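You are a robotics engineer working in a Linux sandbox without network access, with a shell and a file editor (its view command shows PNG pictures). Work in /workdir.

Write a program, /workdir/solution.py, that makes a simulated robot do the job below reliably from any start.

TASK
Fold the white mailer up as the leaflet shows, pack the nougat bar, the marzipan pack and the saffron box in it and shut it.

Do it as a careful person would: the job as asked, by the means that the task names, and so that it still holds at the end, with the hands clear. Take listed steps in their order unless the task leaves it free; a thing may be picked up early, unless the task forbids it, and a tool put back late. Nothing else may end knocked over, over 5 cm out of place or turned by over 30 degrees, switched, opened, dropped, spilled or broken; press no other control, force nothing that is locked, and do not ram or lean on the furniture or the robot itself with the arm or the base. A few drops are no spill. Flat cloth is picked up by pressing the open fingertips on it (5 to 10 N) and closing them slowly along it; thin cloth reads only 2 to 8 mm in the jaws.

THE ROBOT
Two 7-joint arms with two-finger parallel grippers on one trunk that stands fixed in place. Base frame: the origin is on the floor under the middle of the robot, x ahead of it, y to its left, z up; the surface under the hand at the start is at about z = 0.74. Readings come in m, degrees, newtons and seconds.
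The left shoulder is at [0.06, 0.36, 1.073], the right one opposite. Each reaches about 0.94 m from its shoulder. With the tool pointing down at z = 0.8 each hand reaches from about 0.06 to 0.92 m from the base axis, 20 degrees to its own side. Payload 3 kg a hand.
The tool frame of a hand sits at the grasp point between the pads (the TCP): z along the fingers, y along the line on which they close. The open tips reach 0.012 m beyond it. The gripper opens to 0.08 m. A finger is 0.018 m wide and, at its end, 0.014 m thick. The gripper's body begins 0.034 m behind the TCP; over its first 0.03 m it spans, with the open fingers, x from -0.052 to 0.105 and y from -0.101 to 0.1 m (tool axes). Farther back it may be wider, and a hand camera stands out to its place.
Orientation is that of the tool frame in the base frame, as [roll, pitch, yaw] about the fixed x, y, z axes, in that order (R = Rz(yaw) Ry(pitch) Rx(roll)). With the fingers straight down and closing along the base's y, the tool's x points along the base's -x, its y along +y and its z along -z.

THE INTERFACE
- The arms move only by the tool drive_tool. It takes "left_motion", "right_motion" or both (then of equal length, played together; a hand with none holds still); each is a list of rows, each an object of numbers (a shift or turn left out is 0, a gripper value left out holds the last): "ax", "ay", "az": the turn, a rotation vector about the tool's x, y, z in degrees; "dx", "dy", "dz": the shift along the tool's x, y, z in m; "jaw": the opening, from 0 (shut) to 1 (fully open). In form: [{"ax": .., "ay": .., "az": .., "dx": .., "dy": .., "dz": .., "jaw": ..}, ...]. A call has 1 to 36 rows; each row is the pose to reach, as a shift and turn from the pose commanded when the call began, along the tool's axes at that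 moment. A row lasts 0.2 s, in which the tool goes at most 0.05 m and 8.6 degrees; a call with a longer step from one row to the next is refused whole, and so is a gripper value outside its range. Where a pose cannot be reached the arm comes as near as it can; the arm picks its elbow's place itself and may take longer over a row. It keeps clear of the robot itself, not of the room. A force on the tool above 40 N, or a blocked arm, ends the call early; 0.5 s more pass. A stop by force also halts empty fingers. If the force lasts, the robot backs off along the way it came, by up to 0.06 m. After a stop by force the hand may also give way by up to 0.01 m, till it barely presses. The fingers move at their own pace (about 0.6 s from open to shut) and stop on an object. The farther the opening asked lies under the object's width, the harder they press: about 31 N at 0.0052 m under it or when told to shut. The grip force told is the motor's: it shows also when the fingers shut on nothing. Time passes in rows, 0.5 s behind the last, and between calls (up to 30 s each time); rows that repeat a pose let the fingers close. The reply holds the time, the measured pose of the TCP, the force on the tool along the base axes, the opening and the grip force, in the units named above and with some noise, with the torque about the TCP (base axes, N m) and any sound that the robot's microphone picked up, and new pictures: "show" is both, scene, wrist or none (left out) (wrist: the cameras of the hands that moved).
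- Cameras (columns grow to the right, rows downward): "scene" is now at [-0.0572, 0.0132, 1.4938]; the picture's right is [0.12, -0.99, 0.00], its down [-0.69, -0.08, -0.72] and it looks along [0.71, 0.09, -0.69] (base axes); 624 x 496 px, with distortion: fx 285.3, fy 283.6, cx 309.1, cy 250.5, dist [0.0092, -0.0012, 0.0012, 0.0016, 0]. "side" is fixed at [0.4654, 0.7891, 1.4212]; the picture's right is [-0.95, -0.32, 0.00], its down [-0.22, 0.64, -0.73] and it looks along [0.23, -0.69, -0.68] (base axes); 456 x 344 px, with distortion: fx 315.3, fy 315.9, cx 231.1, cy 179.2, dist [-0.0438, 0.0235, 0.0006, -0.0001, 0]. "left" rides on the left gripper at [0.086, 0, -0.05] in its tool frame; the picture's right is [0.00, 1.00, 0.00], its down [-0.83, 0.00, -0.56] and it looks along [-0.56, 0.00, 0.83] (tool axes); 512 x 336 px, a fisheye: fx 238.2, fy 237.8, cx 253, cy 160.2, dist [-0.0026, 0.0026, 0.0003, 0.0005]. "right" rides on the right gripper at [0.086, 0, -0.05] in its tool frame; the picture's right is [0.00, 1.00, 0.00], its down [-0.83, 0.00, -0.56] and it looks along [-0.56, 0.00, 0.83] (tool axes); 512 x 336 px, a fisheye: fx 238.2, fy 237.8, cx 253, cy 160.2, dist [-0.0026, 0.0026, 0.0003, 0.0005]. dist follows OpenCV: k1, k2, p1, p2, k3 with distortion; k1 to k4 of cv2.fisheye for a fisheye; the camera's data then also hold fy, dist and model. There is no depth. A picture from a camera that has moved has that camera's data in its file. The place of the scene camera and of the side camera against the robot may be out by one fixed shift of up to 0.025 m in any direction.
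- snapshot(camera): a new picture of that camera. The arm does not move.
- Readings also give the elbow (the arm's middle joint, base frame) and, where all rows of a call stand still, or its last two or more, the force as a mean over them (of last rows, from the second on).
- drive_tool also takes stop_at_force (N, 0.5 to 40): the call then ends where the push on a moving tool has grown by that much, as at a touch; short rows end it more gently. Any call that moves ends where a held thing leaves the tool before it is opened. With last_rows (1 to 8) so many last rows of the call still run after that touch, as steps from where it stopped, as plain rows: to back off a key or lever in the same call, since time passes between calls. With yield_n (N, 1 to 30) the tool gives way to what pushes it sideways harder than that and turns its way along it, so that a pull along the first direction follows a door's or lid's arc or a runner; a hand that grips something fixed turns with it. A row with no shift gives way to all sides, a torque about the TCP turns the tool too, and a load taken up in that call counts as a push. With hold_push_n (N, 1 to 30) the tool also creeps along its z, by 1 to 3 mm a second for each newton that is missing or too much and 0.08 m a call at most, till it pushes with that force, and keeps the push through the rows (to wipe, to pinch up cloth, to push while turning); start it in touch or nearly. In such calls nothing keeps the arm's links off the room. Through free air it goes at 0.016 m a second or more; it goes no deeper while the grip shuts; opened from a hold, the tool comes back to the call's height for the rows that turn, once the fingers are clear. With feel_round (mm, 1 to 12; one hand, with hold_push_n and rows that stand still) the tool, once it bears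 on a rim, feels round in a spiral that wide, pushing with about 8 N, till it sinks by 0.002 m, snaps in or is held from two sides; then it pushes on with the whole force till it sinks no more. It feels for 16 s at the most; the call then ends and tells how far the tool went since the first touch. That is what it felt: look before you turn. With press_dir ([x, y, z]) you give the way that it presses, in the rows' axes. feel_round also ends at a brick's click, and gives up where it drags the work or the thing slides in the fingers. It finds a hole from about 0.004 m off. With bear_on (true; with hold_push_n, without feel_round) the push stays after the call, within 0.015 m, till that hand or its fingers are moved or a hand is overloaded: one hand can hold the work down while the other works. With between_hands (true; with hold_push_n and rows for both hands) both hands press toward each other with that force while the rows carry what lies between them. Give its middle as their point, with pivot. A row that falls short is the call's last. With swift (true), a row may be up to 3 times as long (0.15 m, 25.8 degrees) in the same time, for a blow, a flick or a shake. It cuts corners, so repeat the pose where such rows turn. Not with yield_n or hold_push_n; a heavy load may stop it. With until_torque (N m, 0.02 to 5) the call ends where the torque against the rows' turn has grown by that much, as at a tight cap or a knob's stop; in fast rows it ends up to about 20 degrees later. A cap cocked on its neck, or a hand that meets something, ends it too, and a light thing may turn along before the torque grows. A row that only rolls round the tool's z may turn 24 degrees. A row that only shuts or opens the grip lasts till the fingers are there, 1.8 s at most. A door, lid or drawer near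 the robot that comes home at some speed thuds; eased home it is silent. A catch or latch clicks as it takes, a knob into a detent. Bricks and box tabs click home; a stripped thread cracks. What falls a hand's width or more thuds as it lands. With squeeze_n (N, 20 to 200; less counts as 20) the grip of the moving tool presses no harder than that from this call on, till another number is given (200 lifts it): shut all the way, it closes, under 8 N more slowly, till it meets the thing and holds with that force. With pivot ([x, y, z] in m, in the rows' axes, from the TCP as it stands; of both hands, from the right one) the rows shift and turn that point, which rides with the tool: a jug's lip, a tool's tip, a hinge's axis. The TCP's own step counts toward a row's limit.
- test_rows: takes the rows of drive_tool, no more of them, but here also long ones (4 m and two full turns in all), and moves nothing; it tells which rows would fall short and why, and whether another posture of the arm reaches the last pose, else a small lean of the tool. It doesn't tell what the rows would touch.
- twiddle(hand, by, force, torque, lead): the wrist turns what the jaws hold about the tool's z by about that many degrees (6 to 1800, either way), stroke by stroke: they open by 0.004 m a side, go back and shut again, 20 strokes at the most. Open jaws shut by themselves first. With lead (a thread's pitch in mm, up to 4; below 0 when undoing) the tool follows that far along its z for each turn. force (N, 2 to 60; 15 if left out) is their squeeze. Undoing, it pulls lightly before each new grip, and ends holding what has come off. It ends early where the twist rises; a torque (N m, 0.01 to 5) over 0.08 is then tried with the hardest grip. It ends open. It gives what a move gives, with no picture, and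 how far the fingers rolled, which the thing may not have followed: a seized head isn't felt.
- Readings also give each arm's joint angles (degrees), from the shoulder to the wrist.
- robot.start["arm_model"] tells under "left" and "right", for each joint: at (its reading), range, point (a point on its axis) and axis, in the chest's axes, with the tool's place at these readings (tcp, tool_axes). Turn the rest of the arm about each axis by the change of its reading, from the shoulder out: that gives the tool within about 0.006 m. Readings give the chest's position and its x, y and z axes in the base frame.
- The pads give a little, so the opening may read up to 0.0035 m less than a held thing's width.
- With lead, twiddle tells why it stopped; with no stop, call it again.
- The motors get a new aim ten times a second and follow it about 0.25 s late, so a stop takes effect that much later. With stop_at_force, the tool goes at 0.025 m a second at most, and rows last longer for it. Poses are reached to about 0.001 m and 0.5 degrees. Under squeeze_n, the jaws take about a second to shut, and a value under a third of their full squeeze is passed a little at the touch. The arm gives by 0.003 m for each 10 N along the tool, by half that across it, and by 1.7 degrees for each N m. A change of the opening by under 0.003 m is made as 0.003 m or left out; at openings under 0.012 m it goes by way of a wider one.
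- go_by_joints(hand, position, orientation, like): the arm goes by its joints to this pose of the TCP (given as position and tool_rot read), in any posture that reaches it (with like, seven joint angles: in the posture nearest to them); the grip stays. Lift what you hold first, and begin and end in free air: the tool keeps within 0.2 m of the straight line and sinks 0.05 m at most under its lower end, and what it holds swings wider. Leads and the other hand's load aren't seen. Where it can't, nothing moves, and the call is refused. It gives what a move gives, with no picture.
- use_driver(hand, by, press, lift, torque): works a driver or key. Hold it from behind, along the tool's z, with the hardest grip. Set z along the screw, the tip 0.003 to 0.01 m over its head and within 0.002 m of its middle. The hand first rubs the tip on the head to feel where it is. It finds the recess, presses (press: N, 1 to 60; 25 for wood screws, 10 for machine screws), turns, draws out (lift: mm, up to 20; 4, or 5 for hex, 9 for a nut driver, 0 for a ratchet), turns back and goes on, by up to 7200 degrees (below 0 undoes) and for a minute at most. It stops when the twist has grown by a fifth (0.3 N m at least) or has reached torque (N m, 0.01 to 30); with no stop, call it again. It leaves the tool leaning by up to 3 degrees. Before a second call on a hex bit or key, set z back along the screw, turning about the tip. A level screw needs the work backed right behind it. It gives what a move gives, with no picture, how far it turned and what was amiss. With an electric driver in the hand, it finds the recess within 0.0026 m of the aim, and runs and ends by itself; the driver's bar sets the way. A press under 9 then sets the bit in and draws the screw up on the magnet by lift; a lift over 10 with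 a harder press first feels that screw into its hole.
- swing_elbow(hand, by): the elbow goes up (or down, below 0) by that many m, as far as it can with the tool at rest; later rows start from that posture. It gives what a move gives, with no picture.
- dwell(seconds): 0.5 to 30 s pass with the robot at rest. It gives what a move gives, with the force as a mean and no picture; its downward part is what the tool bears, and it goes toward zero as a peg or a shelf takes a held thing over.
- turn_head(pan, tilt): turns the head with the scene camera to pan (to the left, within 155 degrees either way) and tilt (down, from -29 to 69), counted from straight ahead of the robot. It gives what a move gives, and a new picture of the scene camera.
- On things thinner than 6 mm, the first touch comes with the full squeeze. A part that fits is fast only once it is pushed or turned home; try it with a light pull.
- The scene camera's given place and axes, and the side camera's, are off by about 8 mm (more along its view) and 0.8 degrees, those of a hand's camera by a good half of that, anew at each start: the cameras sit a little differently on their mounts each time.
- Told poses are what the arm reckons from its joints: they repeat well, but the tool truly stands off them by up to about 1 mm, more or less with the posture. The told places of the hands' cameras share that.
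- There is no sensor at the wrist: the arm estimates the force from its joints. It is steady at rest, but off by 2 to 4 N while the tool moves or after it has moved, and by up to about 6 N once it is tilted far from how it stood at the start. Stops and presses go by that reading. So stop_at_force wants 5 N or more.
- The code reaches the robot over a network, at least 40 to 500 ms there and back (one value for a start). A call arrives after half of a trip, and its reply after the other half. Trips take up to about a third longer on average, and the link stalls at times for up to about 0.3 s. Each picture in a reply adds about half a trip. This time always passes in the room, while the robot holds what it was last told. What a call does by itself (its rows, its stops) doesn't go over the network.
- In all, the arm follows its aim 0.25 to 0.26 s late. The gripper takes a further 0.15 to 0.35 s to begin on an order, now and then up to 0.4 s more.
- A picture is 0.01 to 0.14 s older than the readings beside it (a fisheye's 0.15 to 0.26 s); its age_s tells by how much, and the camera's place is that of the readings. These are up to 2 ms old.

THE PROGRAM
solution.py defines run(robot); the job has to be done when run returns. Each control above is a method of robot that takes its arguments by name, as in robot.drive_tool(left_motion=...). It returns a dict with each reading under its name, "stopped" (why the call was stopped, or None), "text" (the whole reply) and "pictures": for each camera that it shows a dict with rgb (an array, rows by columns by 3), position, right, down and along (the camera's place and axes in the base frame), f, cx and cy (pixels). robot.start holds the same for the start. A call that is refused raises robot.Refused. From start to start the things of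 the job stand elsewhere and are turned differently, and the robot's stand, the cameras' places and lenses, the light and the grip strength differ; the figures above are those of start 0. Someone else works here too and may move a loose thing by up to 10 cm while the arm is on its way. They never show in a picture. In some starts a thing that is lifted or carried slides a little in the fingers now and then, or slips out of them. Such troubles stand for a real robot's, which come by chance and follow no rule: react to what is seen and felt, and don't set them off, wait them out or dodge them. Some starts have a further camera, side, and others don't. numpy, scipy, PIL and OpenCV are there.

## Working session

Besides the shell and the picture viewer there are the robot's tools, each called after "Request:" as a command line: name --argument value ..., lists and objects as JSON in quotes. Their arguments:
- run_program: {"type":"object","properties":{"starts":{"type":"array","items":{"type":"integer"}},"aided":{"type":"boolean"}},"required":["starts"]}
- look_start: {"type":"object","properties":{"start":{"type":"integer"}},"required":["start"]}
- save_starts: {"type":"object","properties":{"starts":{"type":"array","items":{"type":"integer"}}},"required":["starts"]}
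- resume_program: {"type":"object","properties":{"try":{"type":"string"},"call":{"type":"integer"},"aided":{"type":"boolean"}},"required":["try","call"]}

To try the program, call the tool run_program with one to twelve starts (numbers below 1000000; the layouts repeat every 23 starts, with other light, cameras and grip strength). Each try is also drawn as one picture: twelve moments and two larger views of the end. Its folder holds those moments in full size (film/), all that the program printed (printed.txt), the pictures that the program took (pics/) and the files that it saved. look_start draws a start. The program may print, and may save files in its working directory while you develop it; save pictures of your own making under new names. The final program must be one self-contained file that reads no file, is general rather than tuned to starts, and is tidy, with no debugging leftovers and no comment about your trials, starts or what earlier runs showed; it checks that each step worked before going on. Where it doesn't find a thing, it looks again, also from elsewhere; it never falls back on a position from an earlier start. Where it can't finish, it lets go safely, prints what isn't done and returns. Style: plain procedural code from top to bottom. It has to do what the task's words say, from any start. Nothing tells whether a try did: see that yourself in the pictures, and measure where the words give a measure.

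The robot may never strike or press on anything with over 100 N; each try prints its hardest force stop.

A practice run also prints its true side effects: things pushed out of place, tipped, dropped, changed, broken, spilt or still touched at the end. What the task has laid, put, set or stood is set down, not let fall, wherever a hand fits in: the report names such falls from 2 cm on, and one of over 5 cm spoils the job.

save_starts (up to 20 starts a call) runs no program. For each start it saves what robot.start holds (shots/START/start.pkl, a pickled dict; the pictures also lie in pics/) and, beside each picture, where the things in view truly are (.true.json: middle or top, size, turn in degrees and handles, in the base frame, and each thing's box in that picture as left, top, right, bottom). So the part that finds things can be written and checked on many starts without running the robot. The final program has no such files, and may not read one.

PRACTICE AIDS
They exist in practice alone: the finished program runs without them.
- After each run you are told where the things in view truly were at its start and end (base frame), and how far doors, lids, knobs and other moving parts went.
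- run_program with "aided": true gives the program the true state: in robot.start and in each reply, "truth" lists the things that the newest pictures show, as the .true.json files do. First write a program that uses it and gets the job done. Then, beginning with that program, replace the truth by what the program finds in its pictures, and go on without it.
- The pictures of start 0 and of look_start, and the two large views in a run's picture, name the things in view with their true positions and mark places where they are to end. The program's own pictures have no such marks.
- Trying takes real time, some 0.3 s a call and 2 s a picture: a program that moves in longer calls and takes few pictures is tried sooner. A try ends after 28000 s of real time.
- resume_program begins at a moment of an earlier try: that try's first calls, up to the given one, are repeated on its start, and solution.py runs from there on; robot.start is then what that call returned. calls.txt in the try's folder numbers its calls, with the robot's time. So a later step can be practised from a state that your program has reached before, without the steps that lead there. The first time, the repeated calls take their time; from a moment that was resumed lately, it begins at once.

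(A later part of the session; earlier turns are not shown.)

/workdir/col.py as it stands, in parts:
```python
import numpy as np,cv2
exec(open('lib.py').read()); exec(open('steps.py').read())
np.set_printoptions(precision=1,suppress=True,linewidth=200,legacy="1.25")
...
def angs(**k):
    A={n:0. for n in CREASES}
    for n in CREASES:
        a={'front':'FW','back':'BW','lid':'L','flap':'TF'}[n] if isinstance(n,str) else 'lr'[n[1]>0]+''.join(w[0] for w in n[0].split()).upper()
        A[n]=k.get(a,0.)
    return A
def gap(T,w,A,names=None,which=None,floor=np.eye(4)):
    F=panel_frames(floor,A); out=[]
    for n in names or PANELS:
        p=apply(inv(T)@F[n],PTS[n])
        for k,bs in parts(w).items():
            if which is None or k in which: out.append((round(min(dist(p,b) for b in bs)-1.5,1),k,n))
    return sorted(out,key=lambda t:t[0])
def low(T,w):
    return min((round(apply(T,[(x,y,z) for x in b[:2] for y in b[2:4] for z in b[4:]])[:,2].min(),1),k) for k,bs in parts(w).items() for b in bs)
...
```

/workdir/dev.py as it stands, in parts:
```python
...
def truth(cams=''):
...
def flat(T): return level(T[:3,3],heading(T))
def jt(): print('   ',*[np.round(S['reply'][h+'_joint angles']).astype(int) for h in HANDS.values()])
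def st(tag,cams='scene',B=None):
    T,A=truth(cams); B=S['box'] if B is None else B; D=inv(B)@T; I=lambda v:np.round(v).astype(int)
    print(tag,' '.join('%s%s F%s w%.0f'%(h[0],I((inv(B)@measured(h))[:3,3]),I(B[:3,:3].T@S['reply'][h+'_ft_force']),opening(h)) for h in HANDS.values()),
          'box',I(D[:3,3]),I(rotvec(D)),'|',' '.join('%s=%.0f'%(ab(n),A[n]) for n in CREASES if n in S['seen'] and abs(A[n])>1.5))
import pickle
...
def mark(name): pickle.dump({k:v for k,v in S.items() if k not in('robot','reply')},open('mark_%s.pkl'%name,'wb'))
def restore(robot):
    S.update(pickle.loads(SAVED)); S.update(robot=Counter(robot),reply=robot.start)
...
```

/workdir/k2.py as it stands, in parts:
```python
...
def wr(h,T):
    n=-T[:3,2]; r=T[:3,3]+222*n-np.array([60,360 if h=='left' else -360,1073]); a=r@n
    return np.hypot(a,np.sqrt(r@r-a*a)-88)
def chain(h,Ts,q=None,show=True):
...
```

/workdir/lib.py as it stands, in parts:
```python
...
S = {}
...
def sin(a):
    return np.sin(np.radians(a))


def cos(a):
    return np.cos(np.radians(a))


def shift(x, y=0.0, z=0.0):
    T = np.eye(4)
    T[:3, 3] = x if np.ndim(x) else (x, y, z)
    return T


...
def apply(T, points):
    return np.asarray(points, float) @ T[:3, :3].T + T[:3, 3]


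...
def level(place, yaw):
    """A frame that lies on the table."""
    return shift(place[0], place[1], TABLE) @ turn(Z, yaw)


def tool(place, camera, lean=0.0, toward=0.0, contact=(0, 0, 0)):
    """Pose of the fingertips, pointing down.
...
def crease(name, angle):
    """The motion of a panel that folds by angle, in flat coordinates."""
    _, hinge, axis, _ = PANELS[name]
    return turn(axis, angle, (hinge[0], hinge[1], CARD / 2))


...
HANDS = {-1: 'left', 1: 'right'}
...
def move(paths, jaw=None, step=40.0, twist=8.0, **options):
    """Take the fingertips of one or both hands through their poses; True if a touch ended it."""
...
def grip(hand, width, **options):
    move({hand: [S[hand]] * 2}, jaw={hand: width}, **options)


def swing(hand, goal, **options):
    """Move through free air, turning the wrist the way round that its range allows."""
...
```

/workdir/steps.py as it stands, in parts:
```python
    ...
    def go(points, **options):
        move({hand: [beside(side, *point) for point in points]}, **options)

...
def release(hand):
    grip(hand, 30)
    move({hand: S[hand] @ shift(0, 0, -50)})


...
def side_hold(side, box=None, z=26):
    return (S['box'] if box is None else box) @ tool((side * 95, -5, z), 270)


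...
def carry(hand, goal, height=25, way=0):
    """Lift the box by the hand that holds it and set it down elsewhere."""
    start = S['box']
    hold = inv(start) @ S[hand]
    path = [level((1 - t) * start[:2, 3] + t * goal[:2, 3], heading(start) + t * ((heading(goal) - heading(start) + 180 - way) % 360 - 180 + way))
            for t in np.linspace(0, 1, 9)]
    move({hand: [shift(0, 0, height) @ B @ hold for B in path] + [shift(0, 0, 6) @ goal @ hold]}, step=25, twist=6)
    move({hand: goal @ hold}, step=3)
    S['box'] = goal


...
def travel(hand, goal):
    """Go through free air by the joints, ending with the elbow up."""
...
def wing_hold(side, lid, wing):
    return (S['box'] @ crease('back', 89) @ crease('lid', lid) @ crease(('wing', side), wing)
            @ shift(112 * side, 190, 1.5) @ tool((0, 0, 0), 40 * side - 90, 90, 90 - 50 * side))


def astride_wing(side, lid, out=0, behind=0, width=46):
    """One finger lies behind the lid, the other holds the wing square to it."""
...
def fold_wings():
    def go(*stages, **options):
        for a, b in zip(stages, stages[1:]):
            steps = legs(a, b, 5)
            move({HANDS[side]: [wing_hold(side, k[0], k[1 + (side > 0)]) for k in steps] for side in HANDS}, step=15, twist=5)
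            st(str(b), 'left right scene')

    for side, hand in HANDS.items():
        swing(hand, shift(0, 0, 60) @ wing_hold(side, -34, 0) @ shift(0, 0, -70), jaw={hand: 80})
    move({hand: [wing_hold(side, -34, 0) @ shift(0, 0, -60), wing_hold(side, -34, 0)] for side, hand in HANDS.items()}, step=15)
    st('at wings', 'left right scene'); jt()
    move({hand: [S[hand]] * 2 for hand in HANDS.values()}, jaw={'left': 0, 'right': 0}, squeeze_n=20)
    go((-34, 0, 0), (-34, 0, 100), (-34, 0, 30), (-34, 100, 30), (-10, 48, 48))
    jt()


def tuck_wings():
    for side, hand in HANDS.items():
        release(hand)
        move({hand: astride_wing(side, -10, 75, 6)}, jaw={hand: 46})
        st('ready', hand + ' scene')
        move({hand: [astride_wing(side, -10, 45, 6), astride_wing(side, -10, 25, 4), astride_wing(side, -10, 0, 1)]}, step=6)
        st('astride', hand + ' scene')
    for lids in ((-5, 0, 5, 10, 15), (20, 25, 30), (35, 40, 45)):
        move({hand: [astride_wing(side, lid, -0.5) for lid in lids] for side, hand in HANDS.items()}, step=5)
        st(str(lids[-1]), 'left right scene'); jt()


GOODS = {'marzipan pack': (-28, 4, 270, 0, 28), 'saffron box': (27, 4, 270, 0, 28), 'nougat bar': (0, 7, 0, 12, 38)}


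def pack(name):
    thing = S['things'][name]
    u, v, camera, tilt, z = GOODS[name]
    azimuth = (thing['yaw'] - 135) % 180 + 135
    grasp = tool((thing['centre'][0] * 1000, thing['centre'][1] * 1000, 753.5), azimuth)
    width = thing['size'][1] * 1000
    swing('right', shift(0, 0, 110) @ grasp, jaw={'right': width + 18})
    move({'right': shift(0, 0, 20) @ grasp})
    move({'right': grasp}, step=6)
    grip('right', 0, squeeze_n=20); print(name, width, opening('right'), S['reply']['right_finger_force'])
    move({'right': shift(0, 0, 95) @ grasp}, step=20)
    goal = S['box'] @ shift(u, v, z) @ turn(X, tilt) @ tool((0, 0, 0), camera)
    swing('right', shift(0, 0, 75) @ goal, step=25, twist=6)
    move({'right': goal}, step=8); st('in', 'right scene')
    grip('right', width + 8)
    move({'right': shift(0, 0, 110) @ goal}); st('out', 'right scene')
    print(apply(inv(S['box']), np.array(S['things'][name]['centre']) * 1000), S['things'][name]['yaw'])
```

View /workdir/m.png

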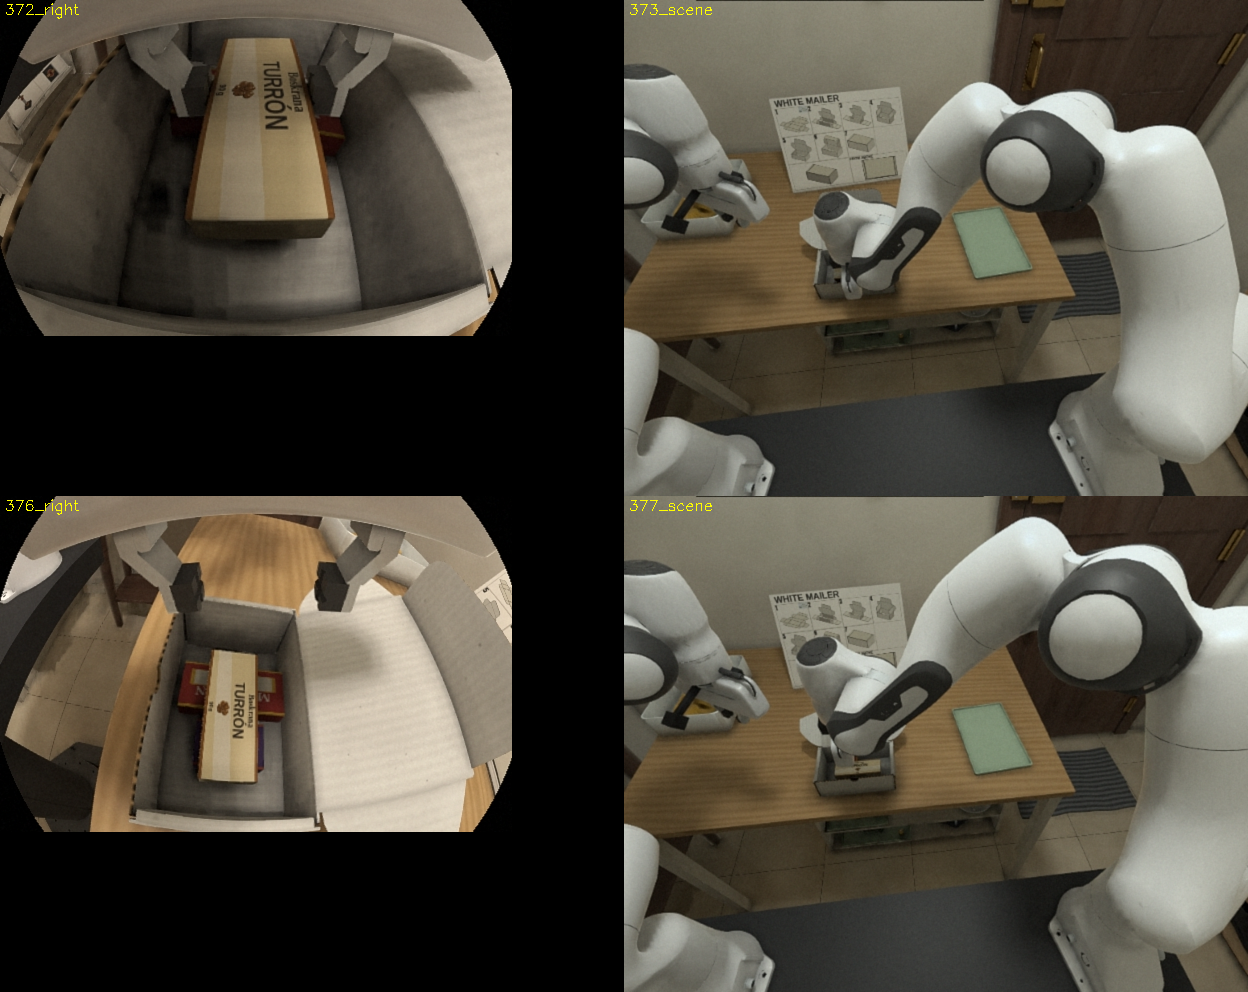

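```bash
cd /workdir && cat > t.py <<'EOF'
def run(robot):
    restore(robot)
    S['box']=flat(truth('right scene')[0])
    travel('left',tool((540,340,1000),130)); jt()
    fold_wings(); mark('wings')
    tuck_wings(); mark('tucked')
EOF
./mk t.py 066 packed
```

```text
066_start2 call 331
```

Request:
resume_program --try "066_start2" --call 331 --aided true

```text
start 2: the program ran to its end; ended at 475 s after 54 calls; force stops 0; side effects: parcel lid is still touched; parcel right dust is still touched; parcel left dust is still touched; picture: runs/067_start2/film.png
truly, at the start (base frame, m): white mailer middle [0.589, 0.194, 0.741], turned -89.0 degrees; nougat bar middle [0.673, -0.262, 0.754], turned -85.0 degrees; white mailer inside top [0.593, 0.194, 0.743], turned -89.0 degrees; marzipan pack middle [0.588, -0.269, 0.755], turned -85.0 degrees; saffron box middle [0.503, -0.277, 0.754], turned -85.0 degrees; goods tray middle [0.588, -0.269, 0.746], turned -85.0 degrees; white mailer front wall middle [0.5, 0.192, 0.741], turned to 0.0 degrees (shut 90.0, open 0.0); white mailer right outer wall middle [0.592, 0.062, 0.741], turned to -0.0 degrees (shut 90.0, open 0.0); white mailer right front ear middle [0.503, 0.072, 0.741], turned to -0.0 degrees (shut 90.0, open 0.0); white mailer back wall middle [0.68, 0.196, 0.741], turned to -0.0 degrees (shut 90.0, open 0.0); white mailer right wall top middle [0.593, 0.026, 0.741], turned to 0.0 degrees (shut 90.0, open 0.0); white mailer right back ear middle [0.681, 0.076, 0.741], turned to 0.0 degrees (shut 90.0, open 0.0); white mailer left outer wall middle [0.587, 0.326, 0.741], turned to -0.0 degrees (shut 90.0, open 0.0); white mailer left front ear middle [0.498, 0.313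, 0.741], turned to -0.0 degrees (shut 90.0, open 0.0); white mailer right inner wall middle [0.594, -0.011, 0.741], turned to 0.0 degrees (shut 90.0, open 0.0); white mailer left back ear middle [0.676, 0.316, 0.741], turned to 0.0 degrees (shut 90.0, open 0.0)
truly, at the end (base frame, m): white mailer middle [0.458, 0.152, 0.741], turned -83.0 degrees; nougat bar middle [0.464, 0.138, 0.769], turned -81.0 degrees; white mailer inside top [0.462, 0.152, 0.743], turned -83.0 degrees; marzipan pack middle [0.459, 0.176, 0.752], turned -172.0 degrees; saffron box middle [0.468, 0.125, 0.751], turned -170.0 degrees; white mailer right lid wing middle [0.488, 0.06, 0.854], turned to 72.5 degrees (shut 90.0, open 0.0); white mailer left lid wing middle [0.468, 0.23, 0.854], turned to 116.4 degrees (shut 90.0, open 0.0); white mailer right wall top middle [0.47, 0.057, 0.809], turned to 87.3 degrees (shut 90.0, open 0.0); white mailer left wall top middle [0.446, 0.246, 0.809], turned to 82.1 degrees (shut 90.0, open 0.0); white mailer lid middle [0.498, 0.157, 0.861], turned to 17.7 degrees (shut 90.0, open 0.0); white mailer right outer wall middle [0.471, 0.054, 0.775], turned to 89.6 degrees (shut 90.0, open 0.0); white mailer left back ear middle [0.477, 0.25, 0.774], turned to 89.5 degrees (shut 90.0, open 0.0); white mailer left inner wall middle [0.447, 0.242, 0.776], turned to 97.2 degrees (shut 90.0, open 0.0); white mailer left outer wall middle [0.446, 0.25, 0.775], turned to 89.6 degrees (shut 90.0, open 0.0); white mailer back wall middle [0.514, 0.159, 0.775], turned to 89.7 degrees (shut 90.0, open 0.0); white mailer tuck flap middle [0.454, 0.151, 0.922], turned to 54.2 degrees (shut 90.0, open 0.0)
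truly, parts that move: white mailer front wall turns from 90 (shut) to 0 (open) degrees: 0 at the start, 0 to 89.5 on the way, 89.5 at the end; white mailer right outer wall turns from 90 (shut) to 0 (open) degrees: -0 at the start, -0 to 90 on the way, 89.6 at the end; white mailer right front ear turns from 90 (shut) to 0 (open) degrees: -0 at the start, -0 to 89.6 on the way, 89.5 at the end; white mailer back wall turns from 90 (shut) to 0 (open) degrees: -0 at the start, -0 to 91.1 on the way, 89.7 at the end; white mailer right wall top turns from 90 (shut) to 0 (open) degrees: 0 at the start, 0 to 90 on the way, 87.3 at the end; white mailer right back ear turns from 90 (shut) to 0 (open) degrees: 0 at the start, 0 to 89.5 on the way, 89.5 at the end; white mailer left outer wall turns from 90 (shut) to 0 (open) degrees: -0 at the start, -0 to 89.6 on the way, 89.6 at the end; white mailer left front ear turns from 90 (shut) to 0 (open) degrees: -0 at the start, -0 to 89.5 on the way, 89.5 at the end
    [ 33  -8 -30 136  -6  51 -43] [ 13  -5  17 137   2  48  -2]
at wings l[-112   95  123] F[-2  0  0] w80 r[112  95 123] F[ 0  0 -1] w80 box [0 0 0] [0 0 0] | BW=90 L=-57 TF=53 lO=90 lT=82 lI=97 rO=90 rT=87 rI=92
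    [  21   37  -28  108   60   92 -111] [  6  40  20 102  56  60 -90]
(-34, 0, 100) l[-115   96  122] F[-4  1 -2] w3 r[ 84  77 142] F[ 5 -1  6] w5 box [-1  2  2] [ 0 -1  0] | BW=91 L=-37 TF=50 lBE=90 lO=90 lT=82 lI=97 rO=90 rT=87 rI=92 rW=91
(-34, 0, 30) l[-113   95  123] F[-1  1  0] w3 r[109  85 131] F[2 1 1] w3 box [-1  1  0] [0 0 0] | L=-37 TF=54 lBE=90 lO=90 lT=82 lI=97 rO=90 rT=87 rI=92 rW=30
(-34, 100, 30) l[-85  76 141] F[-11   0   6] w5 r[112  86 130] F[ 6  0 -3] w3 box [0 0 2] [0 1 0] | L=-38 TF=51 lBE=90 lO=90 lT=82 lI=97 lW=91 rBE=90 rO=90 rT=87 rW=32
(-10, 48, 48) l[-104   52  138] F[-4  4  2] w3 r[105  52 139] F[ 2  0 -1] w3 box [0 1 0] [0 0 0] | L=-13 TF=54 lBE=90 lO=90 lT=82 lI=97 lW=48 rBE=90 rO=90 rT=87 rW=48
    [  25    6  -12  145  106   26 -125] [  35   24    8  116  138    3 -134]
ready l[-159   60  142] F[-1 -1 -2] w46 r[104  51 138] F[0 1 1] w3 box [-1  1  0] [0 0 0] | L=-13 TF=54 lBE=90 lO=90 lT=82 lI=97 lW=46 rO=90 rT=87 rI=92 rW=48
astride l[-84  55 143] F[-4  0 -2] w46 r[104  51 138] F[0 1 1] w3 box [-1  1  0] [0 0 0] | BW=91 L=-13 TF=54 lBE=90 lO=90 lT=82 lI=97 lW=92 rO=90 rT=87 rW=48
ready l[-84  55 143] F[0 0 0] w46 r[159  60 143] F[ 1 -1 -1] w46 box [12 -5  0] [0 0 2] | FW=90 BW=91 L=-20 TF=54 lO=90 lT=82 lI=97 lW=75 rO=90 rT=87 rW=46
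astride l[-84  55 143] F[-3 -1  0] w46 r[ 85  57 143] F[ 4  1 -1] w46 box [ -8 -13   0] [ 0  0 11] | BW=91 L=-21 TF=54 lFE=90 lO=90 lT=82 lI=97 lW=127 rO=90 rT=87 rI=92 rW=65
15 l[-85  23 131] F[-6  1  0] w46 r[ 85  24 131] F[ 4  1 -2] w46 box [-15 -23   0] [0 0 8] | L=-8 TF=54 lBE=90 lO=90 lT=82 lI=97 lW=120 rO=90 rT=87 rI=92 rW=73
    [  13   20  -12  128   53   73 -150] [  11   30   21  116   60   50 -131]
30 l[-85  10 118] F[-5  1  3] w46 r[ 85  11 118] F[ 4  1 -2] w46 box [-17 -25   0] [0 0 8] | BW=91 L=2 TF=55 lBE=90 lO=90 lT=82 lI=97 lW=120 rO=90 rT=87 rI=92 rW=72
    [  13   17  -11  134   57   64 -160] [  12   28   24  121   65   41 -141]
45 l[-87   1 106] F[-7 -2  8] w46 r[ 85   3 104] F[ 3  2 -1] w46 box [-17 -26   0] [0 0 7] | BW=90 L=18 TF=54 lBE=90 lO=90 lT=82 lI=97 lW=116 rO=90 rT=87 rW=72
    [  13   15  -10  139   63   58 -170] [  12   28   26  124   73   32 -153]
```

```bash
cd /workdir
python3 - <<'EOF'
s=open('dev.py').read()
s=s.replace("if n in S['seen'] and abs(A[n])>1.5))","if n in S['seen'] and abs(A[n])>1.5 and not (S.get('brief') and n not in('lid','flap',('wing',1),('wing',-1)) and abs(A[n]-90)<8.5)))")
open('dev.py','w').write(s)
s=open('steps.py').read()
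s=s.replace("go((-34, 0, 0), (-34, 0, 100), (-34, 0, 30), (-34, 100, 30), (-10, 48, 48))\n    jt()","""go((-34, 0, 0), (55, 0, 0), (-18, 0, 0), (-18, 0, 100), (-18, 0, 35), (-18, 100, 35), (-5, 46, 46))
    move({hand: [S[hand]] * 2 for hand in HANDS.values()}, jaw={'left': 40, 'right': 40})
    move({hand: S[hand] @ shift(0, 0, -55) for hand in HANDS.values()}); st('free', 'left right scene'); jt()""")
s=s.replace("st(str(b), 'left right scene')","st(str(b), 'left right scene'); jt()")
i=s.index('def tuck_wings():'); j=s.index('GOODS =')
s=s[:i]+'''def tuck_wings():
    floor, angles = truth('left right scene')
    S['box'] = flat(floor)
    start = min(angles['lid'], 2)

    def both(points, **options):
        move({hand: [astride_wing(side, lid, out + 32 * cos(wing), 5 + 32 * (1 - sin(wing)), 42) for lid, wing, out in points]
              for side, hand in HANDS.items()}, **options)

    both([(start, 45, 70)], jaw={'left': 42, 'right': 42})
    both([(start, 45, 8)], step=15); st('ready', 'left right scene'); jt()
    both([(start, wing, 0) for wing in range(45, 91, 5)], step=4); st('astride', 'left right scene')
    for lids in ((5, 10, 15), (20, 25, 30), (35, 40, 45)):
        both([(lid, 91, 0) for lid in lids], step=5)
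        st(str(lids[-1]), 'left right scene')
    jt()


'''+s[j:]
open('steps.py','w').write(s)
EOF
sed -i "s/    restore(robot)/    restore(robot); S['brief']=1/" t.py; ./mk t.py 066 packed
```

```text
066_start2 call 331
```

Request:
resume_program --try "066_start2" --call 331 --aided true

```text
start 2: the program ran to its end; ended at 476 s after 63 calls; force stops 0; side effects: parcel right dust is still touched; parcel left dust is still touched; picture: runs/068_start2/film.png
truly, at the start (base frame, m): white mailer middle [0.589, 0.194, 0.741], turned -89.0 degrees; nougat bar middle [0.673, -0.262, 0.754], turned -85.0 degrees; white mailer inside top [0.593, 0.194, 0.743], turned -89.0 degrees; marzipan pack middle [0.588, -0.269, 0.755], turned -85.0 degrees; saffron box middle [0.503, -0.277, 0.754], turned -85.0 degrees; goods tray middle [0.588, -0.269, 0.746], turned -85.0 degrees; white mailer front wall middle [0.5, 0.192, 0.741], turned to 0.0 degrees (shut 90.0, open 0.0); white mailer right outer wall middle [0.592, 0.062, 0.741], turned to -0.0 degrees (shut 90.0, open 0.0); white mailer right front ear middle [0.503, 0.072, 0.741], turned to -0.0 degrees (shut 90.0, open 0.0); white mailer back wall middle [0.68, 0.196, 0.741], turned to -0.0 degrees (shut 90.0, open 0.0); white mailer right wall top middle [0.593, 0.026, 0.741], turned to 0.0 degrees (shut 90.0, open 0.0); white mailer right back ear middle [0.681, 0.076, 0.741], turned to 0.0 degrees (shut 90.0, open 0.0); white mailer left outer wall middle [0.587, 0.326, 0.741], turned to -0.0 degrees (shut 90.0, open 0.0); white mailer left front ear middle [0.498, 0.313, 0.741], turned to -0.0 degrees (shut 90.0, open 0.0); white mailer right inner wall middle [0.594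, -0.011, 0.741], turned to 0.0 degrees (shut 90.0, open 0.0); white mailer left back ear middle [0.676, 0.316, 0.741], turned to 0.0 degrees (shut 90.0, open 0.0)
truly, at the end (base frame, m): white mailer middle [0.425, 0.136, 0.741], turned -92.0 degrees; nougat bar middle [0.43, 0.12, 0.769], turned -90.0 degrees; white mailer inside top [0.429, 0.136, 0.743], turned -92.0 degrees; marzipan pack middle [0.43, 0.158, 0.752], turned 178.0 degrees; saffron box middle [0.432, 0.105, 0.751], turned -178.0 degrees; white mailer left lid wing middle [0.444, 0.233, 0.852], turned to 65.2 degrees (shut 90.0, open 0.0); white mailer right lid wing middle [0.438, 0.037, 0.852], turned to 62.0 degrees (shut 90.0, open 0.0); white mailer left wall top middle [0.428, 0.231, 0.808], turned to 93.9 degrees (shut 90.0, open 0.0); white mailer right wall top middle [0.421, 0.041, 0.808], turned to 93.9 degrees (shut 90.0, open 0.0); white mailer left back ear middle [0.46, 0.23, 0.774], turned to 89.5 degrees (shut 90.0, open 0.0); white mailer right back ear middle [0.453, 0.04, 0.774], turned to 89.5 degrees (shut 90.0, open 0.0); white mailer lid middle [0.462, 0.135, 0.86], turned to 20.7 degrees (shut 90.0, open 0.0); white mailer left outer wall middle [0.429, 0.235, 0.775], turned to 89.6 degrees (shut 90.0, open 0.0); white mailer right inner wall middle [0.421, 0.045, 0.775], turned to 85.5 degrees (shut 90.0, open 0.0); white mailer right outer wall middle [0.421, 0.038, 0.775], turned to 89.6 degrees (shut 90.0, open 0.0); white mailer back wall middle [0.481, 0.134, 0.775], turned to 90.0 degrees (shut 90.0, open 0.0)
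truly, parts that move: white mailer front wall turns from 90 (shut) to 0 (open) degrees: 0 at the start, 0 to 89.4 on the way, 89.4 at the end; white mailer right outer wall turns from 90 (shut) to 0 (open) degrees: -0 at the start, -0 to 89.6 on the way, 89.6 at the end; white mailer right front ear turns from 90 (shut) to 0 (open) degrees: -0 at the start, -0 to -0 on the way, -0 at the end; white mailer back wall turns from 90 (shut) to 0 (open) degrees: -0 at the start, -0 to 90.9 on the way, 90 at the end; white mailer right wall top turns from 90 (shut) to 0 (open) degrees: 0 at the start, 0 to 95 on the way, 93.9 at the end; white mailer right back ear turns from 90 (shut) to 0 (open) degrees: 0 at the start, 0 to 89.5 on the way, 89.5 at the end; white mailer left outer wall turns from 90 (shut) to 0 (open) degrees: -0 at the start, -0 to 90 on the way, 89.6 at the end; white mailer left front ear turns from 90 (shut) to 0 (open) degrees: -0 at the start, -0 to 89.5 on the way, 89.5 at the end
    [ 36  -9 -33 136  -6  51 -43] [ 13  -5  17 137   2  48  -2]
at wings l[-112   96  122] F[-1  0  0] w80 r[112  95 123] F[ 0 -1 -1] w80 box [0 0 0] [0 0 0] | L=-57 TF=53
    [  21   37  -28  108   60   92 -111] [  6  40  20 102  55  60 -89]
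(55, 0, 0) l[-113    3  108] F[-1  0  4] w3 r[112   4 108] F[-2  2 -2] w3 box [0 2 0] [0 0 0] | L=54 TF=53
    [  77   44  -72  159  133   96 -208] [  94   34  -51  140  160   57 -208]
(-18, 0, 0) l[-113   79  132] F[-2 -1  2] w3 r[113  79 132] F[0 0 2] w3 box [-1  1  0] [0 0 0] | L=-20 TF=53
    [  57   52  -69  119   84  105 -131] [  65   40  -46  111   91   76 -111]
(-18, 0, 100) l[-115   79  132] F[-5  3  0] w3 r[ 85  57 144] F[11 -3 11] w5 box [-1  1  1] [ 0 -1  0] | L=-20 TF=50 rW=92
    [  56   52  -69  119   84  105 -131] [110  54 -65 120  45  24  32]
(-18, 0, 35) l[-114   79  132] F[-5 -1  3] w3 r[108  65 140] F[-1  0  6] w3 box [-2  0  0] [0 0 0] | L=-19 TF=54 rW=34
    [  57   52  -69  119   84  105 -131] [-19  39  58 131  28  -6 -53]
(-18, 100, 35) l[-86  56 143] F[-10  -3  11] w5 r[110  66 139] F[4 2 4] w3 box [-1 -1  1] [0 1 0] | L=-19 TF=52 lW=92 rW=36
    [111  60 -78 144  98  30 -30] [-19  40  59 131  28  -6 -53]
(-5, 46, 46) l[-105   46  137] F[-1  2  3] w3 r[105  46 141] F[3 1 4] w3 box [-1 -1  0] [0 0 0] | L=-6 TF=54 lW=47 rW=46
    [  99   59  -85  153  126   75 -110] [ -7  39  54 136  28 -33 -46]
free l[-134   21  174] F[ 1 -1 -1] w40 r[134  20 174] F[-1  0 -2] w40 box [-1  0  0] [0 0 0] | TF=54 lW=46 rW=46
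    [ 104   60  -96  158  119   78 -110] [-18  31  62 146  27 -31 -42]
ready l[-115   65  140] F[-3  0 -2] w43 r[115  63 140] F[ 2 -1 -2] w43 box [0 0 0] [0 0 0] | L=-5 TF=54 lW=46 rW=46
    [  52   60  -70  108   78  120 -154] [-36  72  70 110 -11  48 -82]
astride l[-85  56 141] F[-5  0 -1] w43 r[ 85  55 141] F[ 1  1 -2] w43 box [ 0 -3  0] [0 0 3] | L=12 TF=54 lW=56 rW=64
15 l[-85  31 133] F[-4  2  2] w43 r[ 85  30 134] F[2 1 2] w43 box [  1 -22   0] [0 0 0] | L=21 TF=54 lW=54 rW=62
30 l[-85  16 123] F[-4  1  5] w43 r[ 86  16 123] F[5 1 4] w43 box [  2 -39   0] [ 0  0 -3] | L=21 lW=59 rW=62
45 l[-85   6 109] F[-3  2  4] w43 r[ 85   6 110] F[5 1 4] w43 box [  0 -58   0] [ 0  0 -2] | L=21 lW=65 rW=62
    [  76   56  -78  136   92  102 -177] [-33  62  64 129 -26  13 -85]
```

```bash
cd /workdir
python3 - <<'EOF'
s=open('steps.py').read()
s=s.replace("@ shift(112 * side, 190, 1.5) @ tool((0, 0, 0), 40 * side - 90, 90, 90 - 50 * side))","@ shift(114 * side, 180, 1.5) @ tool((0, 0, 0), 38 * side - 90, 90, 90 - 52 * side))")
s=s.replace("go((-34, 0, 0), (55, 0, 0), (-18, 0, 0), (-18, 0, 100), (-18, 0, 35), (-18, 100, 35), (-5, 46, 46))","go((-34, 0, 0), (50, 0, 0), (-25, 0, 0), (-25, 0, 105), (-25, 0, 35), (-25, 105, 35), (-8, 48, 48))")
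s=s.replace("jaw={'left': 0, 'right': 0}, squeeze_n=20)","jaw={'left': 0, 'right': 0}, squeeze_n=200)")
i=s.index('def tuck_wings():'); j=s.index('GOODS =')
s=s[:i]+'''def on_wing(side, lid, out, depth):
    """The edge of the shut fingertips lies across the wing's outer face."""
    place = apply(crease('back', 89) @ crease('lid', lid), (side * (88.5 + out), 196, depth))
    outward = 90 - 90 * side
    return S['box'] @ tool(place, outward, 38, outward, (-9, 0, 0))


def tuck_wings():
    floor, angles = truth('left right scene')
    S['box'] = flat(floor)
    start = min(angles['lid'], 2)

    def both(points, **options):
        move({hand: [on_wing(side, *point) for point in points] for side, hand in HANDS.items()}, **options)

    both([(start, 85, 42)], jaw={'left': 0, 'right': 0})
    both([(start, 50, 42)], step=15); st('ready', 'left right scene'); jt()
    both([(start, 30, 42), (start, 12, 46), (start, -1, 46)], step=3); st('squeezed', 'left right scene')
    for lids in ((5, 10, 15), (20, 25, 30), (35, 40, 45, 50)):
        both([(lid, -1, 46 - 0.1 * lid) for lid in lids], step=4)
        st(str(lids[-1]), 'left right scene')
    jt()
    both([(50, 20, 41)], step=5); both([(40, 90, 20)]); st('left', 'left right scene')


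'''+s[j:]
s=s.replace("    move({hand: goal @ hold}, step=3)\n","    move({hand: shift(0, 0, -8) @ goal @ hold}, stop_at_force=5)\n").replace("[shift(0, 0, 6) @ goal @ hold]}","[shift(0, 0, 16) @ goal @ hold]}")
open('steps.py','w').write(s)
EOF
cat > k3.py <<'EOF'
from col import *
import k2,ik
S['box']=np.eye(4); A=angs(FW=89,BW=89,L=-54,TF=54,lFE=90,lBE=90,lO=90,lT=90,lI=90,rFE=90,rBE=90,rO=90,rT=90,rI=90)
for l,w in((-34,0),(50,0),(-25,70),(-25,105)):
    A['lid']=l; A['wing',1]=w; T=wing_hold(1,l,w); print(l,w,low(T,3),gap(T,3,A)[:4])
for l,w,a in((-8,48,(50,42)),(-8,90,(-1,46)),(25,90,(-1,44)),(50,90,(-1,41))):
    A['lid']=l; A['wing',1]=w; T=on_wing(1,l,*a); print(l,T[:3,3],low(T,0),gap(T,0,A)[:4])
for x,y,yaw in((570,100,-90),):
    S['box']=level((x,y),yaw); print(x,y,yaw)
    for side in(1,-1):
        h=HANDS[side]; q=k2.chain(h,[tool((x,y-side*200,950),180+side*30)],show=False)[0]; out=[]
        for T in[wing_hold(side,-34,0)@shift(0,0,-60),wing_hold(side,50,0),wing_hold(side,-25,0),wing_hold(side,-25,105),wing_hold(side,-8,48),on_wing(side,-8,85,42),on_wing(side,50,0,41)]:
            q,e=k2.chain(h,[T],q,False); out.append('%.0f/%.0f[%d %d %d %d]'%(e,k2.wr(h,T),q[2],*q[4:]))
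        print('  ',h,*out)
EOF
python3 k3.py
cat > t.py <<'EOF'
def run(robot):
    restore(robot); S['brief']=1
    move({'left':side_hold(1,z=28)},jaw={'left':25}); move({'left':side_hold(1,z=25)},step=1.5); grip('left',0,squeeze_n=200)
    release('right'); move({'right':shift(0,-150,60)@S['right']}); swing('right',tool((560,-270,950),200))
    carry('left',level((570,100),-90),way=90); st('turned','left scene'); release('left')
    move({'left':shift(0,80,100)@S['left']}); travel('left',tool((560,340,1000),130)); jt()
    S['box']=flat(truth('right scene')[0]); mark('turned')
    for name in GOODS: pack(name)
    move({'right':tool((540,-120,980),210)}); mark('packed')
    S['box']=flat(truth('right scene')[0])
    fold_wings(); mark('wings')
    tuck_wings(); mark('tucked')
EOF
sed -i "s/; st('in', 'right scene')//; s/; print(name, width, opening('right'), S\['reply'\]\['right_finger_force'\])//" steps.py
./mk t.py 065 clicked
```

```text
-34 0 (57.6, 'cam') [(-0.0, 'tip', ('wing', 1)), (2.0, 'finger', ('wing', 1)), (4.1, 'body', ('wing', 1)), (20.0, 'tip', 'lid')]
50 0 (31.9, 'body') [(-0.0, 'tip', ('wing', 1)), (2.0, 'finger', ('wing', 1)), (4.1, 'body', ('wing', 1)), (20.0, 'tip', 'lid')]
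-25 70 (119.7, 'cam') [(-0.0, 'tip', ('wing', 1)), (2.0, 'finger', ('wing', 1)), (4.1, 'body', ('wing', 1)), (6.1, 'block', 'flap')]
-25 105 (122.0, 'cam') [(-3.6, 'block', 'flap'), (-0.0, 'tip', ('wing', 1)), (2.0, 'finger', ('wing', 1)), (4.1, 'body', ('wing', 1))]
-8 [145.6  29.  140.9] (112.5, 'cam') [(11.2, 'tip', ('wing', 1)), (21.9, 'finger', ('wing', 1)), (44.2, 'body', ('wing', 1)), (56.5, 'tip', 'lid')]
-8 [ 94.6  25.1 141.5] (113.1, 'cam') [(-0.9, 'tip', ('wing', 1)), (9.3, 'finger', ('wing', 1)), (11.4, 'block', 'flap'), (14.5, 'body', 'flap')]
25 [ 94.6 -10.6 111.9] (83.5, 'cam') [(-1.0, 'tip', ('wing', 1)), (9.3, 'finger', ('wing', 1)), (10.0, 'body', 'lid'), (11.1, 'body', ('wing', 1))]
50 [ 94.6 -23.   80.7] (52.3, 'cam') [(-1.0, 'tip', ('wing', 1)), (5.9, 'tip', ('outer', 1)), (5.9, 'tip', ('top', 1)), (9.3, 'finger', ('wing', 1))]
570 100 -90
   right 0/628[9 52 76 -86] 0/430[-56 147 66 -189] 0/593[-15 73 74 -101] 0/553[-49 15 30 46] 0/456[21 -19 -23 0] 0/472[68 -33 26 -55] 0/463[55 -29 10 -52]
   left 0/627[3 46 89 -95] 0/372[-44 120 72 -206] 0/574[-15 61 83 -110] 0/444[-55 28 13 19] 0/387[44 -43 -18 -6] 0/454[72 -27 39 -77] 0/407[63 -24 20 -75]
065_start2 call 275
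```

```bash
cd /workdir && sed -i "s/(35, 40, 45, 50))/(35, 40, 45))/; s/both(\[(50, 20, 41)\], step=5); both(\[(40, 90, 20)\])/both([(45, 20, 41)], step=5); both([(35, 90, 20)])/" steps.py && ./mk t.py 065 clicked
```

```text
065_start2 call 275
```

Request:
resume_program --try "065_start2" --call 275 --aided true

```text
start 2: the program crashed; ended at 373 s after 23 calls; force stops 0; side effects: none; picture: runs/069_start2/film.png
truly, at the start (base frame, m): white mailer middle [0.589, 0.194, 0.741], turned -89.0 degrees; nougat bar middle [0.673, -0.262, 0.754], turned -85.0 degrees; white mailer inside top [0.593, 0.194, 0.743], turned -89.0 degrees; marzipan pack middle [0.588, -0.269, 0.755], turned -85.0 degrees; saffron box middle [0.503, -0.277, 0.754], turned -85.0 degrees; goods tray middle [0.588, -0.269, 0.746], turned -85.0 degrees; white mailer front wall middle [0.5, 0.192, 0.741], turned to 0.0 degrees (shut 90.0, open 0.0); white mailer right outer wall middle [0.592, 0.062, 0.741], turned to -0.0 degrees (shut 90.0, open 0.0); white mailer right front ear middle [0.503, 0.072, 0.741], turned to -0.0 degrees (shut 90.0, open 0.0); white mailer back wall middle [0.68, 0.196, 0.741], turned to -0.0 degrees (shut 90.0, open 0.0); white mailer right wall top middle [0.593, 0.026, 0.741], turned to 0.0 degrees (shut 90.0, open 0.0); white mailer right back ear middle [0.681, 0.076, 0.741], turned to 0.0 degrees (shut 90.0, open 0.0); white mailer left outer wall middle [0.587, 0.326, 0.741], turned to -0.0 degrees (shut 90.0, open 0.0); white mailer left front ear middle [0.498, 0.313, 0.741], turned to -0.0 degrees (shut 90.0, open 0.0); white mailer right inner wall middle [0.594, -0.011, 0.741], turned to 0.0 degrees (shut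 90.0, open 0.0); white mailer left back ear middle [0.676, 0.316, 0.741], turned to 0.0 degrees (shut 90.0, open 0.0)
truly, at the end (base frame, m): white mailer middle [0.569, 0.101, 0.741], turned -90.0 degrees; nougat bar middle [0.673, -0.262, 0.754], turned -85.0 degrees; white mailer inside top [0.573, 0.101, 0.743], turned -90.0 degrees; marzipan pack middle [0.584, -0.214, 0.759], turned -99.0 degrees; saffron box middle [0.503, -0.277, 0.754], turned -85.0 degrees; goods tray middle [0.588, -0.269, 0.746], turned -85.0 degrees; white mailer right lid wing middle [0.673, -0.011, 0.839], turned to 0.1 degrees (shut 90.0, open 0.0); white mailer right wall top middle [0.57, 0.005, 0.809], turned to 88.0 degrees (shut 90.0, open 0.0); white mailer right outer wall middle [0.57, 0.002, 0.775], turned to 89.6 degrees (shut 90.0, open 0.0); white mailer right inner wall middle [0.57, 0.009, 0.776], turned to 91.4 degrees (shut 90.0, open 0.0); white mailer right front ear middle [0.538, 0.005, 0.774], turned to 89.5 degrees (shut 90.0, open 0.0); white mailer left lid wing middle [0.672, 0.212, 0.839], turned to -0.2 degrees (shut 90.0, open 0.0); white mailer left wall top middle [0.569, 0.196, 0.809], turned to 82.1 degrees (shut 90.0, open 0.0); white mailer left outer wall middle [0.569, 0.199, 0.775], turned to 89.6 degrees (shut 90.0, open 0.0); white mailer left inner wall middle [0.569, 0.192, 0.776], turned to 97.2 degrees (shut 90.0, open 0.0); white mailer left back ear middle [0.601, 0.196, 0.774], turned to 89.5 degrees (shut 90.0, open 0.0)
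truly, parts that move: white mailer front wall turns from 90 (shut) to 0 (open) degrees: 0 at the start, 0 to 89.2 on the way, 89.2 at the end; white mailer right outer wall turns from 90 (shut) to 0 (open) degrees: -0 at the start, -0 to 89.8 on the way, 89.6 at the end; white mailer right front ear turns from 90 (shut) to 0 (open) degrees: -0 at the start, -0 to 89.5 on the way, 89.5 at the end; white mailer back wall turns from 90 (shut) to 0 (open) degrees: -0 at the start, -0 to 89.2 on the way, 89.2 at the end; white mailer right wall top turns from 90 (shut) to 0 (open) degrees: 0 at the start, 0 to 90 on the way, 88 at the end; white mailer right back ear turns from 90 (shut) to 0 (open) degrees: 0 at the start, 0 to 0 on the way, 0 at the end; white mailer left outer wall turns from 90 (shut) to 0 (open) degrees: -0 at the start, -0 to 89.6 on the way, 89.6 at the end; white mailer left front ear turns from 90 (shut) to 0 (open) degrees: -0 at the start, -0 to -0 on the way, -0 at the end
turned l[95 -4 24] F[1 0 1] w10 r[370 -11 210] F[0 0 0] w30 box [-1 -1  0] [0 0 0] | L=-55
    [ 31  -4 -28 132  -3  52 -46] [-18   2  28 134  -1  44  -9]
Traceback (most recent call last):
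  File "solution.py", line 634, in run
    for name in GOODS: pack(name)
                       ~~~~^^^^^^
  File "solution.py", line 622, in pack
    swing('right', shift(0, 0, 75) @ goal, step=25, twist=6)
    ~~~~~^^^^^^^^^^^^^^^^^^^^^^^^^^^^^^^^^^^^^^^^^^^^^^^^^^^
  File "solution.py", line 185, in swing
    move({hand: path}, **options)
    ~~~~^^^^^^^^^^^^^^^^^^^^^^^^^
  File "solution.py", line 164, in move
    raise Trouble(short[0] if short else reply['stopped'])
<run_path>.Trouble: stopped in row 4 (right hand): the held thing left the tool; the commanded pose is now the measured one
```

```bash
cd /workdir && python3 - <<'EOF'
s=open('steps.py').read()
s=s.replace("thing['centre'][1] * 1000, 753.5), azimuth)","thing['centre'][1] * 1000, thing['centre'][2] * 1000 - 1.5), azimuth)")
open('steps.py','w').write(s)
s=open('t.py').read()
s=s.replace("    for name in GOODS: pack(name)\n","""    for name in GOODS:
        for k in range(3):
            try: pack(name); break
            except Trouble as e: print(name,e); truth('right scene')
""")
open('t.py','w').write(s)
EOF
./mk t.py 065 clicked
```

```text
065_start2 call 275
```

Request:
resume_program --try "065_start2" --call 275 --aided true

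```text
start 2: the program ran to its end; ended at 474 s after 118 calls; force stops 0; side effects: none; picture: runs/070_start2/film.png
truly, at the start (base frame, m): white mailer middle [0.589, 0.194, 0.741], turned -89.0 degrees; nougat bar middle [0.673, -0.262, 0.754], turned -85.0 degrees; white mailer inside top [0.593, 0.194, 0.743], turned -89.0 degrees; marzipan pack middle [0.588, -0.269, 0.755], turned -85.0 degrees; saffron box middle [0.503, -0.277, 0.754], turned -85.0 degrees; goods tray middle [0.588, -0.269, 0.746], turned -85.0 degrees; white mailer front wall middle [0.5, 0.192, 0.741], turned to 0.0 degrees (shut 90.0, open 0.0); white mailer right outer wall middle [0.592, 0.062, 0.741], turned to -0.0 degrees (shut 90.0, open 0.0); white mailer right front ear middle [0.503, 0.072, 0.741], turned to -0.0 degrees (shut 90.0, open 0.0); white mailer back wall middle [0.68, 0.196, 0.741], turned to -0.0 degrees (shut 90.0, open 0.0); white mailer right wall top middle [0.593, 0.026, 0.741], turned to 0.0 degrees (shut 90.0, open 0.0); white mailer right back ear middle [0.681, 0.076, 0.741], turned to 0.0 degrees (shut 90.0, open 0.0); white mailer left outer wall middle [0.587, 0.326, 0.741], turned to -0.0 degrees (shut 90.0, open 0.0); white mailer left front ear middle [0.498, 0.313, 0.741], turned to -0.0 degrees (shut 90.0, open 0.0); white mailer right inner wall middle [0.594, -0.011, 0.741], turned to 0.0 degrees (shut 90.0, open 0.0); white mailer left back ear middle [0.676, 0.316, 0.741], turned to 0.0 degrees (shut 90.0, open 0.0)
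truly, at the end (base frame, m): white mailer middle [0.574, 0.1, 0.741], turned -90.0 degrees; nougat bar middle [0.581, 0.101, 0.769], turned -91.0 degrees; white mailer inside top [0.578, 0.1, 0.743], turned -90.0 degrees; marzipan pack middle [0.577, 0.129, 0.752], turned 180.0 degrees; saffron box middle [0.576, 0.074, 0.751], turned 179.0 degrees; white mailer left lid wing middle [0.604, 0.202, 0.86], turned to 53.1 degrees (shut 90.0, open 0.0); white mailer right lid wing middle [0.603, -0.002, 0.86], turned to 52.6 degrees (shut 90.0, open 0.0); white mailer right wall top middle [0.574, 0.005, 0.808], turned to 90.9 degrees (shut 90.0, open 0.0); white mailer left wall top middle [0.575, 0.196, 0.808], turned to 91.1 degrees (shut 90.0, open 0.0); white mailer right outer wall middle [0.574, 0.002, 0.775], turned to 89.6 degrees (shut 90.0, open 0.0); white mailer left outer wall middle [0.575, 0.199, 0.775], turned to 89.6 degrees (shut 90.0, open 0.0); white mailer right inner wall middle [0.574, 0.009, 0.775], turned to 88.5 degrees (shut 90.0, open 0.0); white mailer left inner wall middle [0.575, 0.192, 0.775], turned to 88.3 degrees (shut 90.0, open 0.0); white mailer lid middle [0.623, 0.1, 0.863], turned to 8.0 degrees (shut 90.0, open 0.0); white mailer tuck flap middle [0.59, 0.1, 0.933], turned to 50.5 degrees (shut 90.0, open 0.0); goods tray middle [0.588, -0.269, 0.746], turned -85.0 degrees
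truly, parts that move: white mailer front wall turns from 90 (shut) to 0 (open) degrees: 0 at the start, 0 to 89.5 on the way, 89.5 at the end; white mailer right outer wall turns from 90 (shut) to 0 (open) degrees: -0 at the start, -0 to 89.9 on the way, 89.6 at the end; white mailer right front ear turns from 90 (shut) to 0 (open) degrees: -0 at the start, -0 to 89.5 on the way, 89.5 at the end; white mailer back wall turns from 90 (shut) to 0 (open) degrees: -0 at the start, -0 to 90.8 on the way, 90.1 at the end; white mailer right wall top turns from 90 (shut) to 0 (open) degrees: 0 at the start, 0 to 92 on the way, 90.9 at the end; white mailer right back ear turns from 90 (shut) to 0 (open) degrees: 0 at the start, 0 to 89.5 on the way, 89.5 at the end; white mailer left outer wall turns from 90 (shut) to 0 (open) degrees: -0 at the start, -0 to 89.6 on the way, 89.6 at the end; white mailer left front ear turns from 90 (shut) to 0 (open) degrees: -0 at the start, -0 to 89.5 on the way, 89.5 at the end
137] F[-1  1 -1] w51 box [0 0 0] [0 0 0] | L=-55 TF=53
[26.6  4.  11. ] 179.0
out l[-239  -11  260] F[ 0  2 -1] w30 r[  0   7 147] F[ 0  0 -1] w53 box [0 0 0] [0 0 0] | L=-55 TF=53
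[-0.5  7.8 29. ] -90.0
at wings l[-114   90  116] F[-1 -1 -1] w80 r[114  89 114] F[ 0  0 -1] w80 box [0 0 0] [0 0 0] | L=-55 TF=53
    [  13   47  -19   88   62   93 -103] [ -5  53  28  86  42  64 -83]
(50, 0, 0) l[-114   14  106] F[-1 -1  4] w3 r[115  14 106] F[-2  0  2] w3 box [1 2 0] [0 0 0] | L=50 TF=53
    [  40   27  -38  138  118   70 -208] [  50   29  -22  127  140   51 -209]
(-25, 0, 0) l[-114   82  121] F[0 0 3] w3 r[116  83 121] F[1 0 6] w3 box [1 1 0] [0 0 0] | L=-27 TF=53
    [  28   47  -37   96   73   94 -114] [  34   46  -22   91   77   77 -102]
(-25, 0, 105) l[-114   83  121] F[-1  1  1] w3 r[ 83  60 134] F[1 0 7] w3 box [0 1 0] [0 0 0] | L=-26 TF=50 rW=105
    [  28   47  -37   96   73   94 -114] [ 94  62 -65 104  43  39  30]
(-25, 0, 35) l[-114   83  121] F[-2  0  2] w3 r[112  69 128] F[-1  2  4] w3 box [0 1 0] [0 0 0] | L=-26 TF=50 rW=34
    [  28   47  -37   96   73   94 -114] [ 47  32 -22 110  84  40 -83]
(-25, 105, 35) l[-79  59 133] F[-2 -3  2] w3 r[111  69 128] F[-2  3  3] w3 box [0 1 0] [ 0  0 -1] | L=-25 TF=50 lW=105 rW=34
    [ 90  52 -66 126  59  24  -1] [ 47  32 -22 110  85  40 -84]
(-8, 48, 48) l[-105   47  130] F[0 1 4] w3 r[107  45 130] F[-1  0  6] w3 box [0 2 0] [ 0  0 -1] | L=-8 lW=49 rW=47
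    [  64   27  -52  132  114   41 -119] [  57   30  -23  114  122   17 -114]
free l[-134   21  165] F[ 1  0 -1] w40 r[134  20 165] F[-1  1 -1] w40 box [0 2 0] [ 0  0 -1] | TF=50 lW=49 rW=47
    [  67   15  -57  138  106   36 -118] [  58   21  -23  123  120   16 -114]
ready l[-145   30  141] F[-1  0  1] w0 r[146  28 140] F[ 0  1 -1] w0 box [0 0 0] [0 0 0] | L=-6 lW=49 rW=47
    [  52   31  -54  122   73   68 -137] [  48   26  -25  118   73   46 -120]
squeezed l[-95  25 142] F[-3  1 -1] w0 r[ 95  24 141] F[ 1 -1 -2] w0 box [0 2 0] [0 0 1] | L=-8 TF=50 lW=92 rW=92
15 l[-95  -1 123] F[-4  1  0] w0 r[ 95  -3 122] F[ 1  0 -1] w0 box [0 2 0] [0 0 1] | L=11 lW=92 rW=92
30 l[-95 -13 107] F[-2  0  2] w0 r[ 95 -15 106] F[ 1  1 -1] w0 box [0 2 0] [0 0 1] | L=21 lW=91 rW=92
45 l[-95 -21  87] F[-2  0 -1] w0 r[ 95 -22  87] F[ 0 -1 -1] w0 box [0 2 0] [-1  0  1] | L=28 TF=50 lW=90 rW=91
    [  58   31  -50  130   82   61 -142] [  52   30  -20  120   84   39 -125]
left l[-186    2  113] F[ 0 -2 -1] w0 r[186   1 112] F[ 0 -1 -2] w0 box [0 2 0] [0 0 1] | L=8 TF=50 lW=53 rW=53
```

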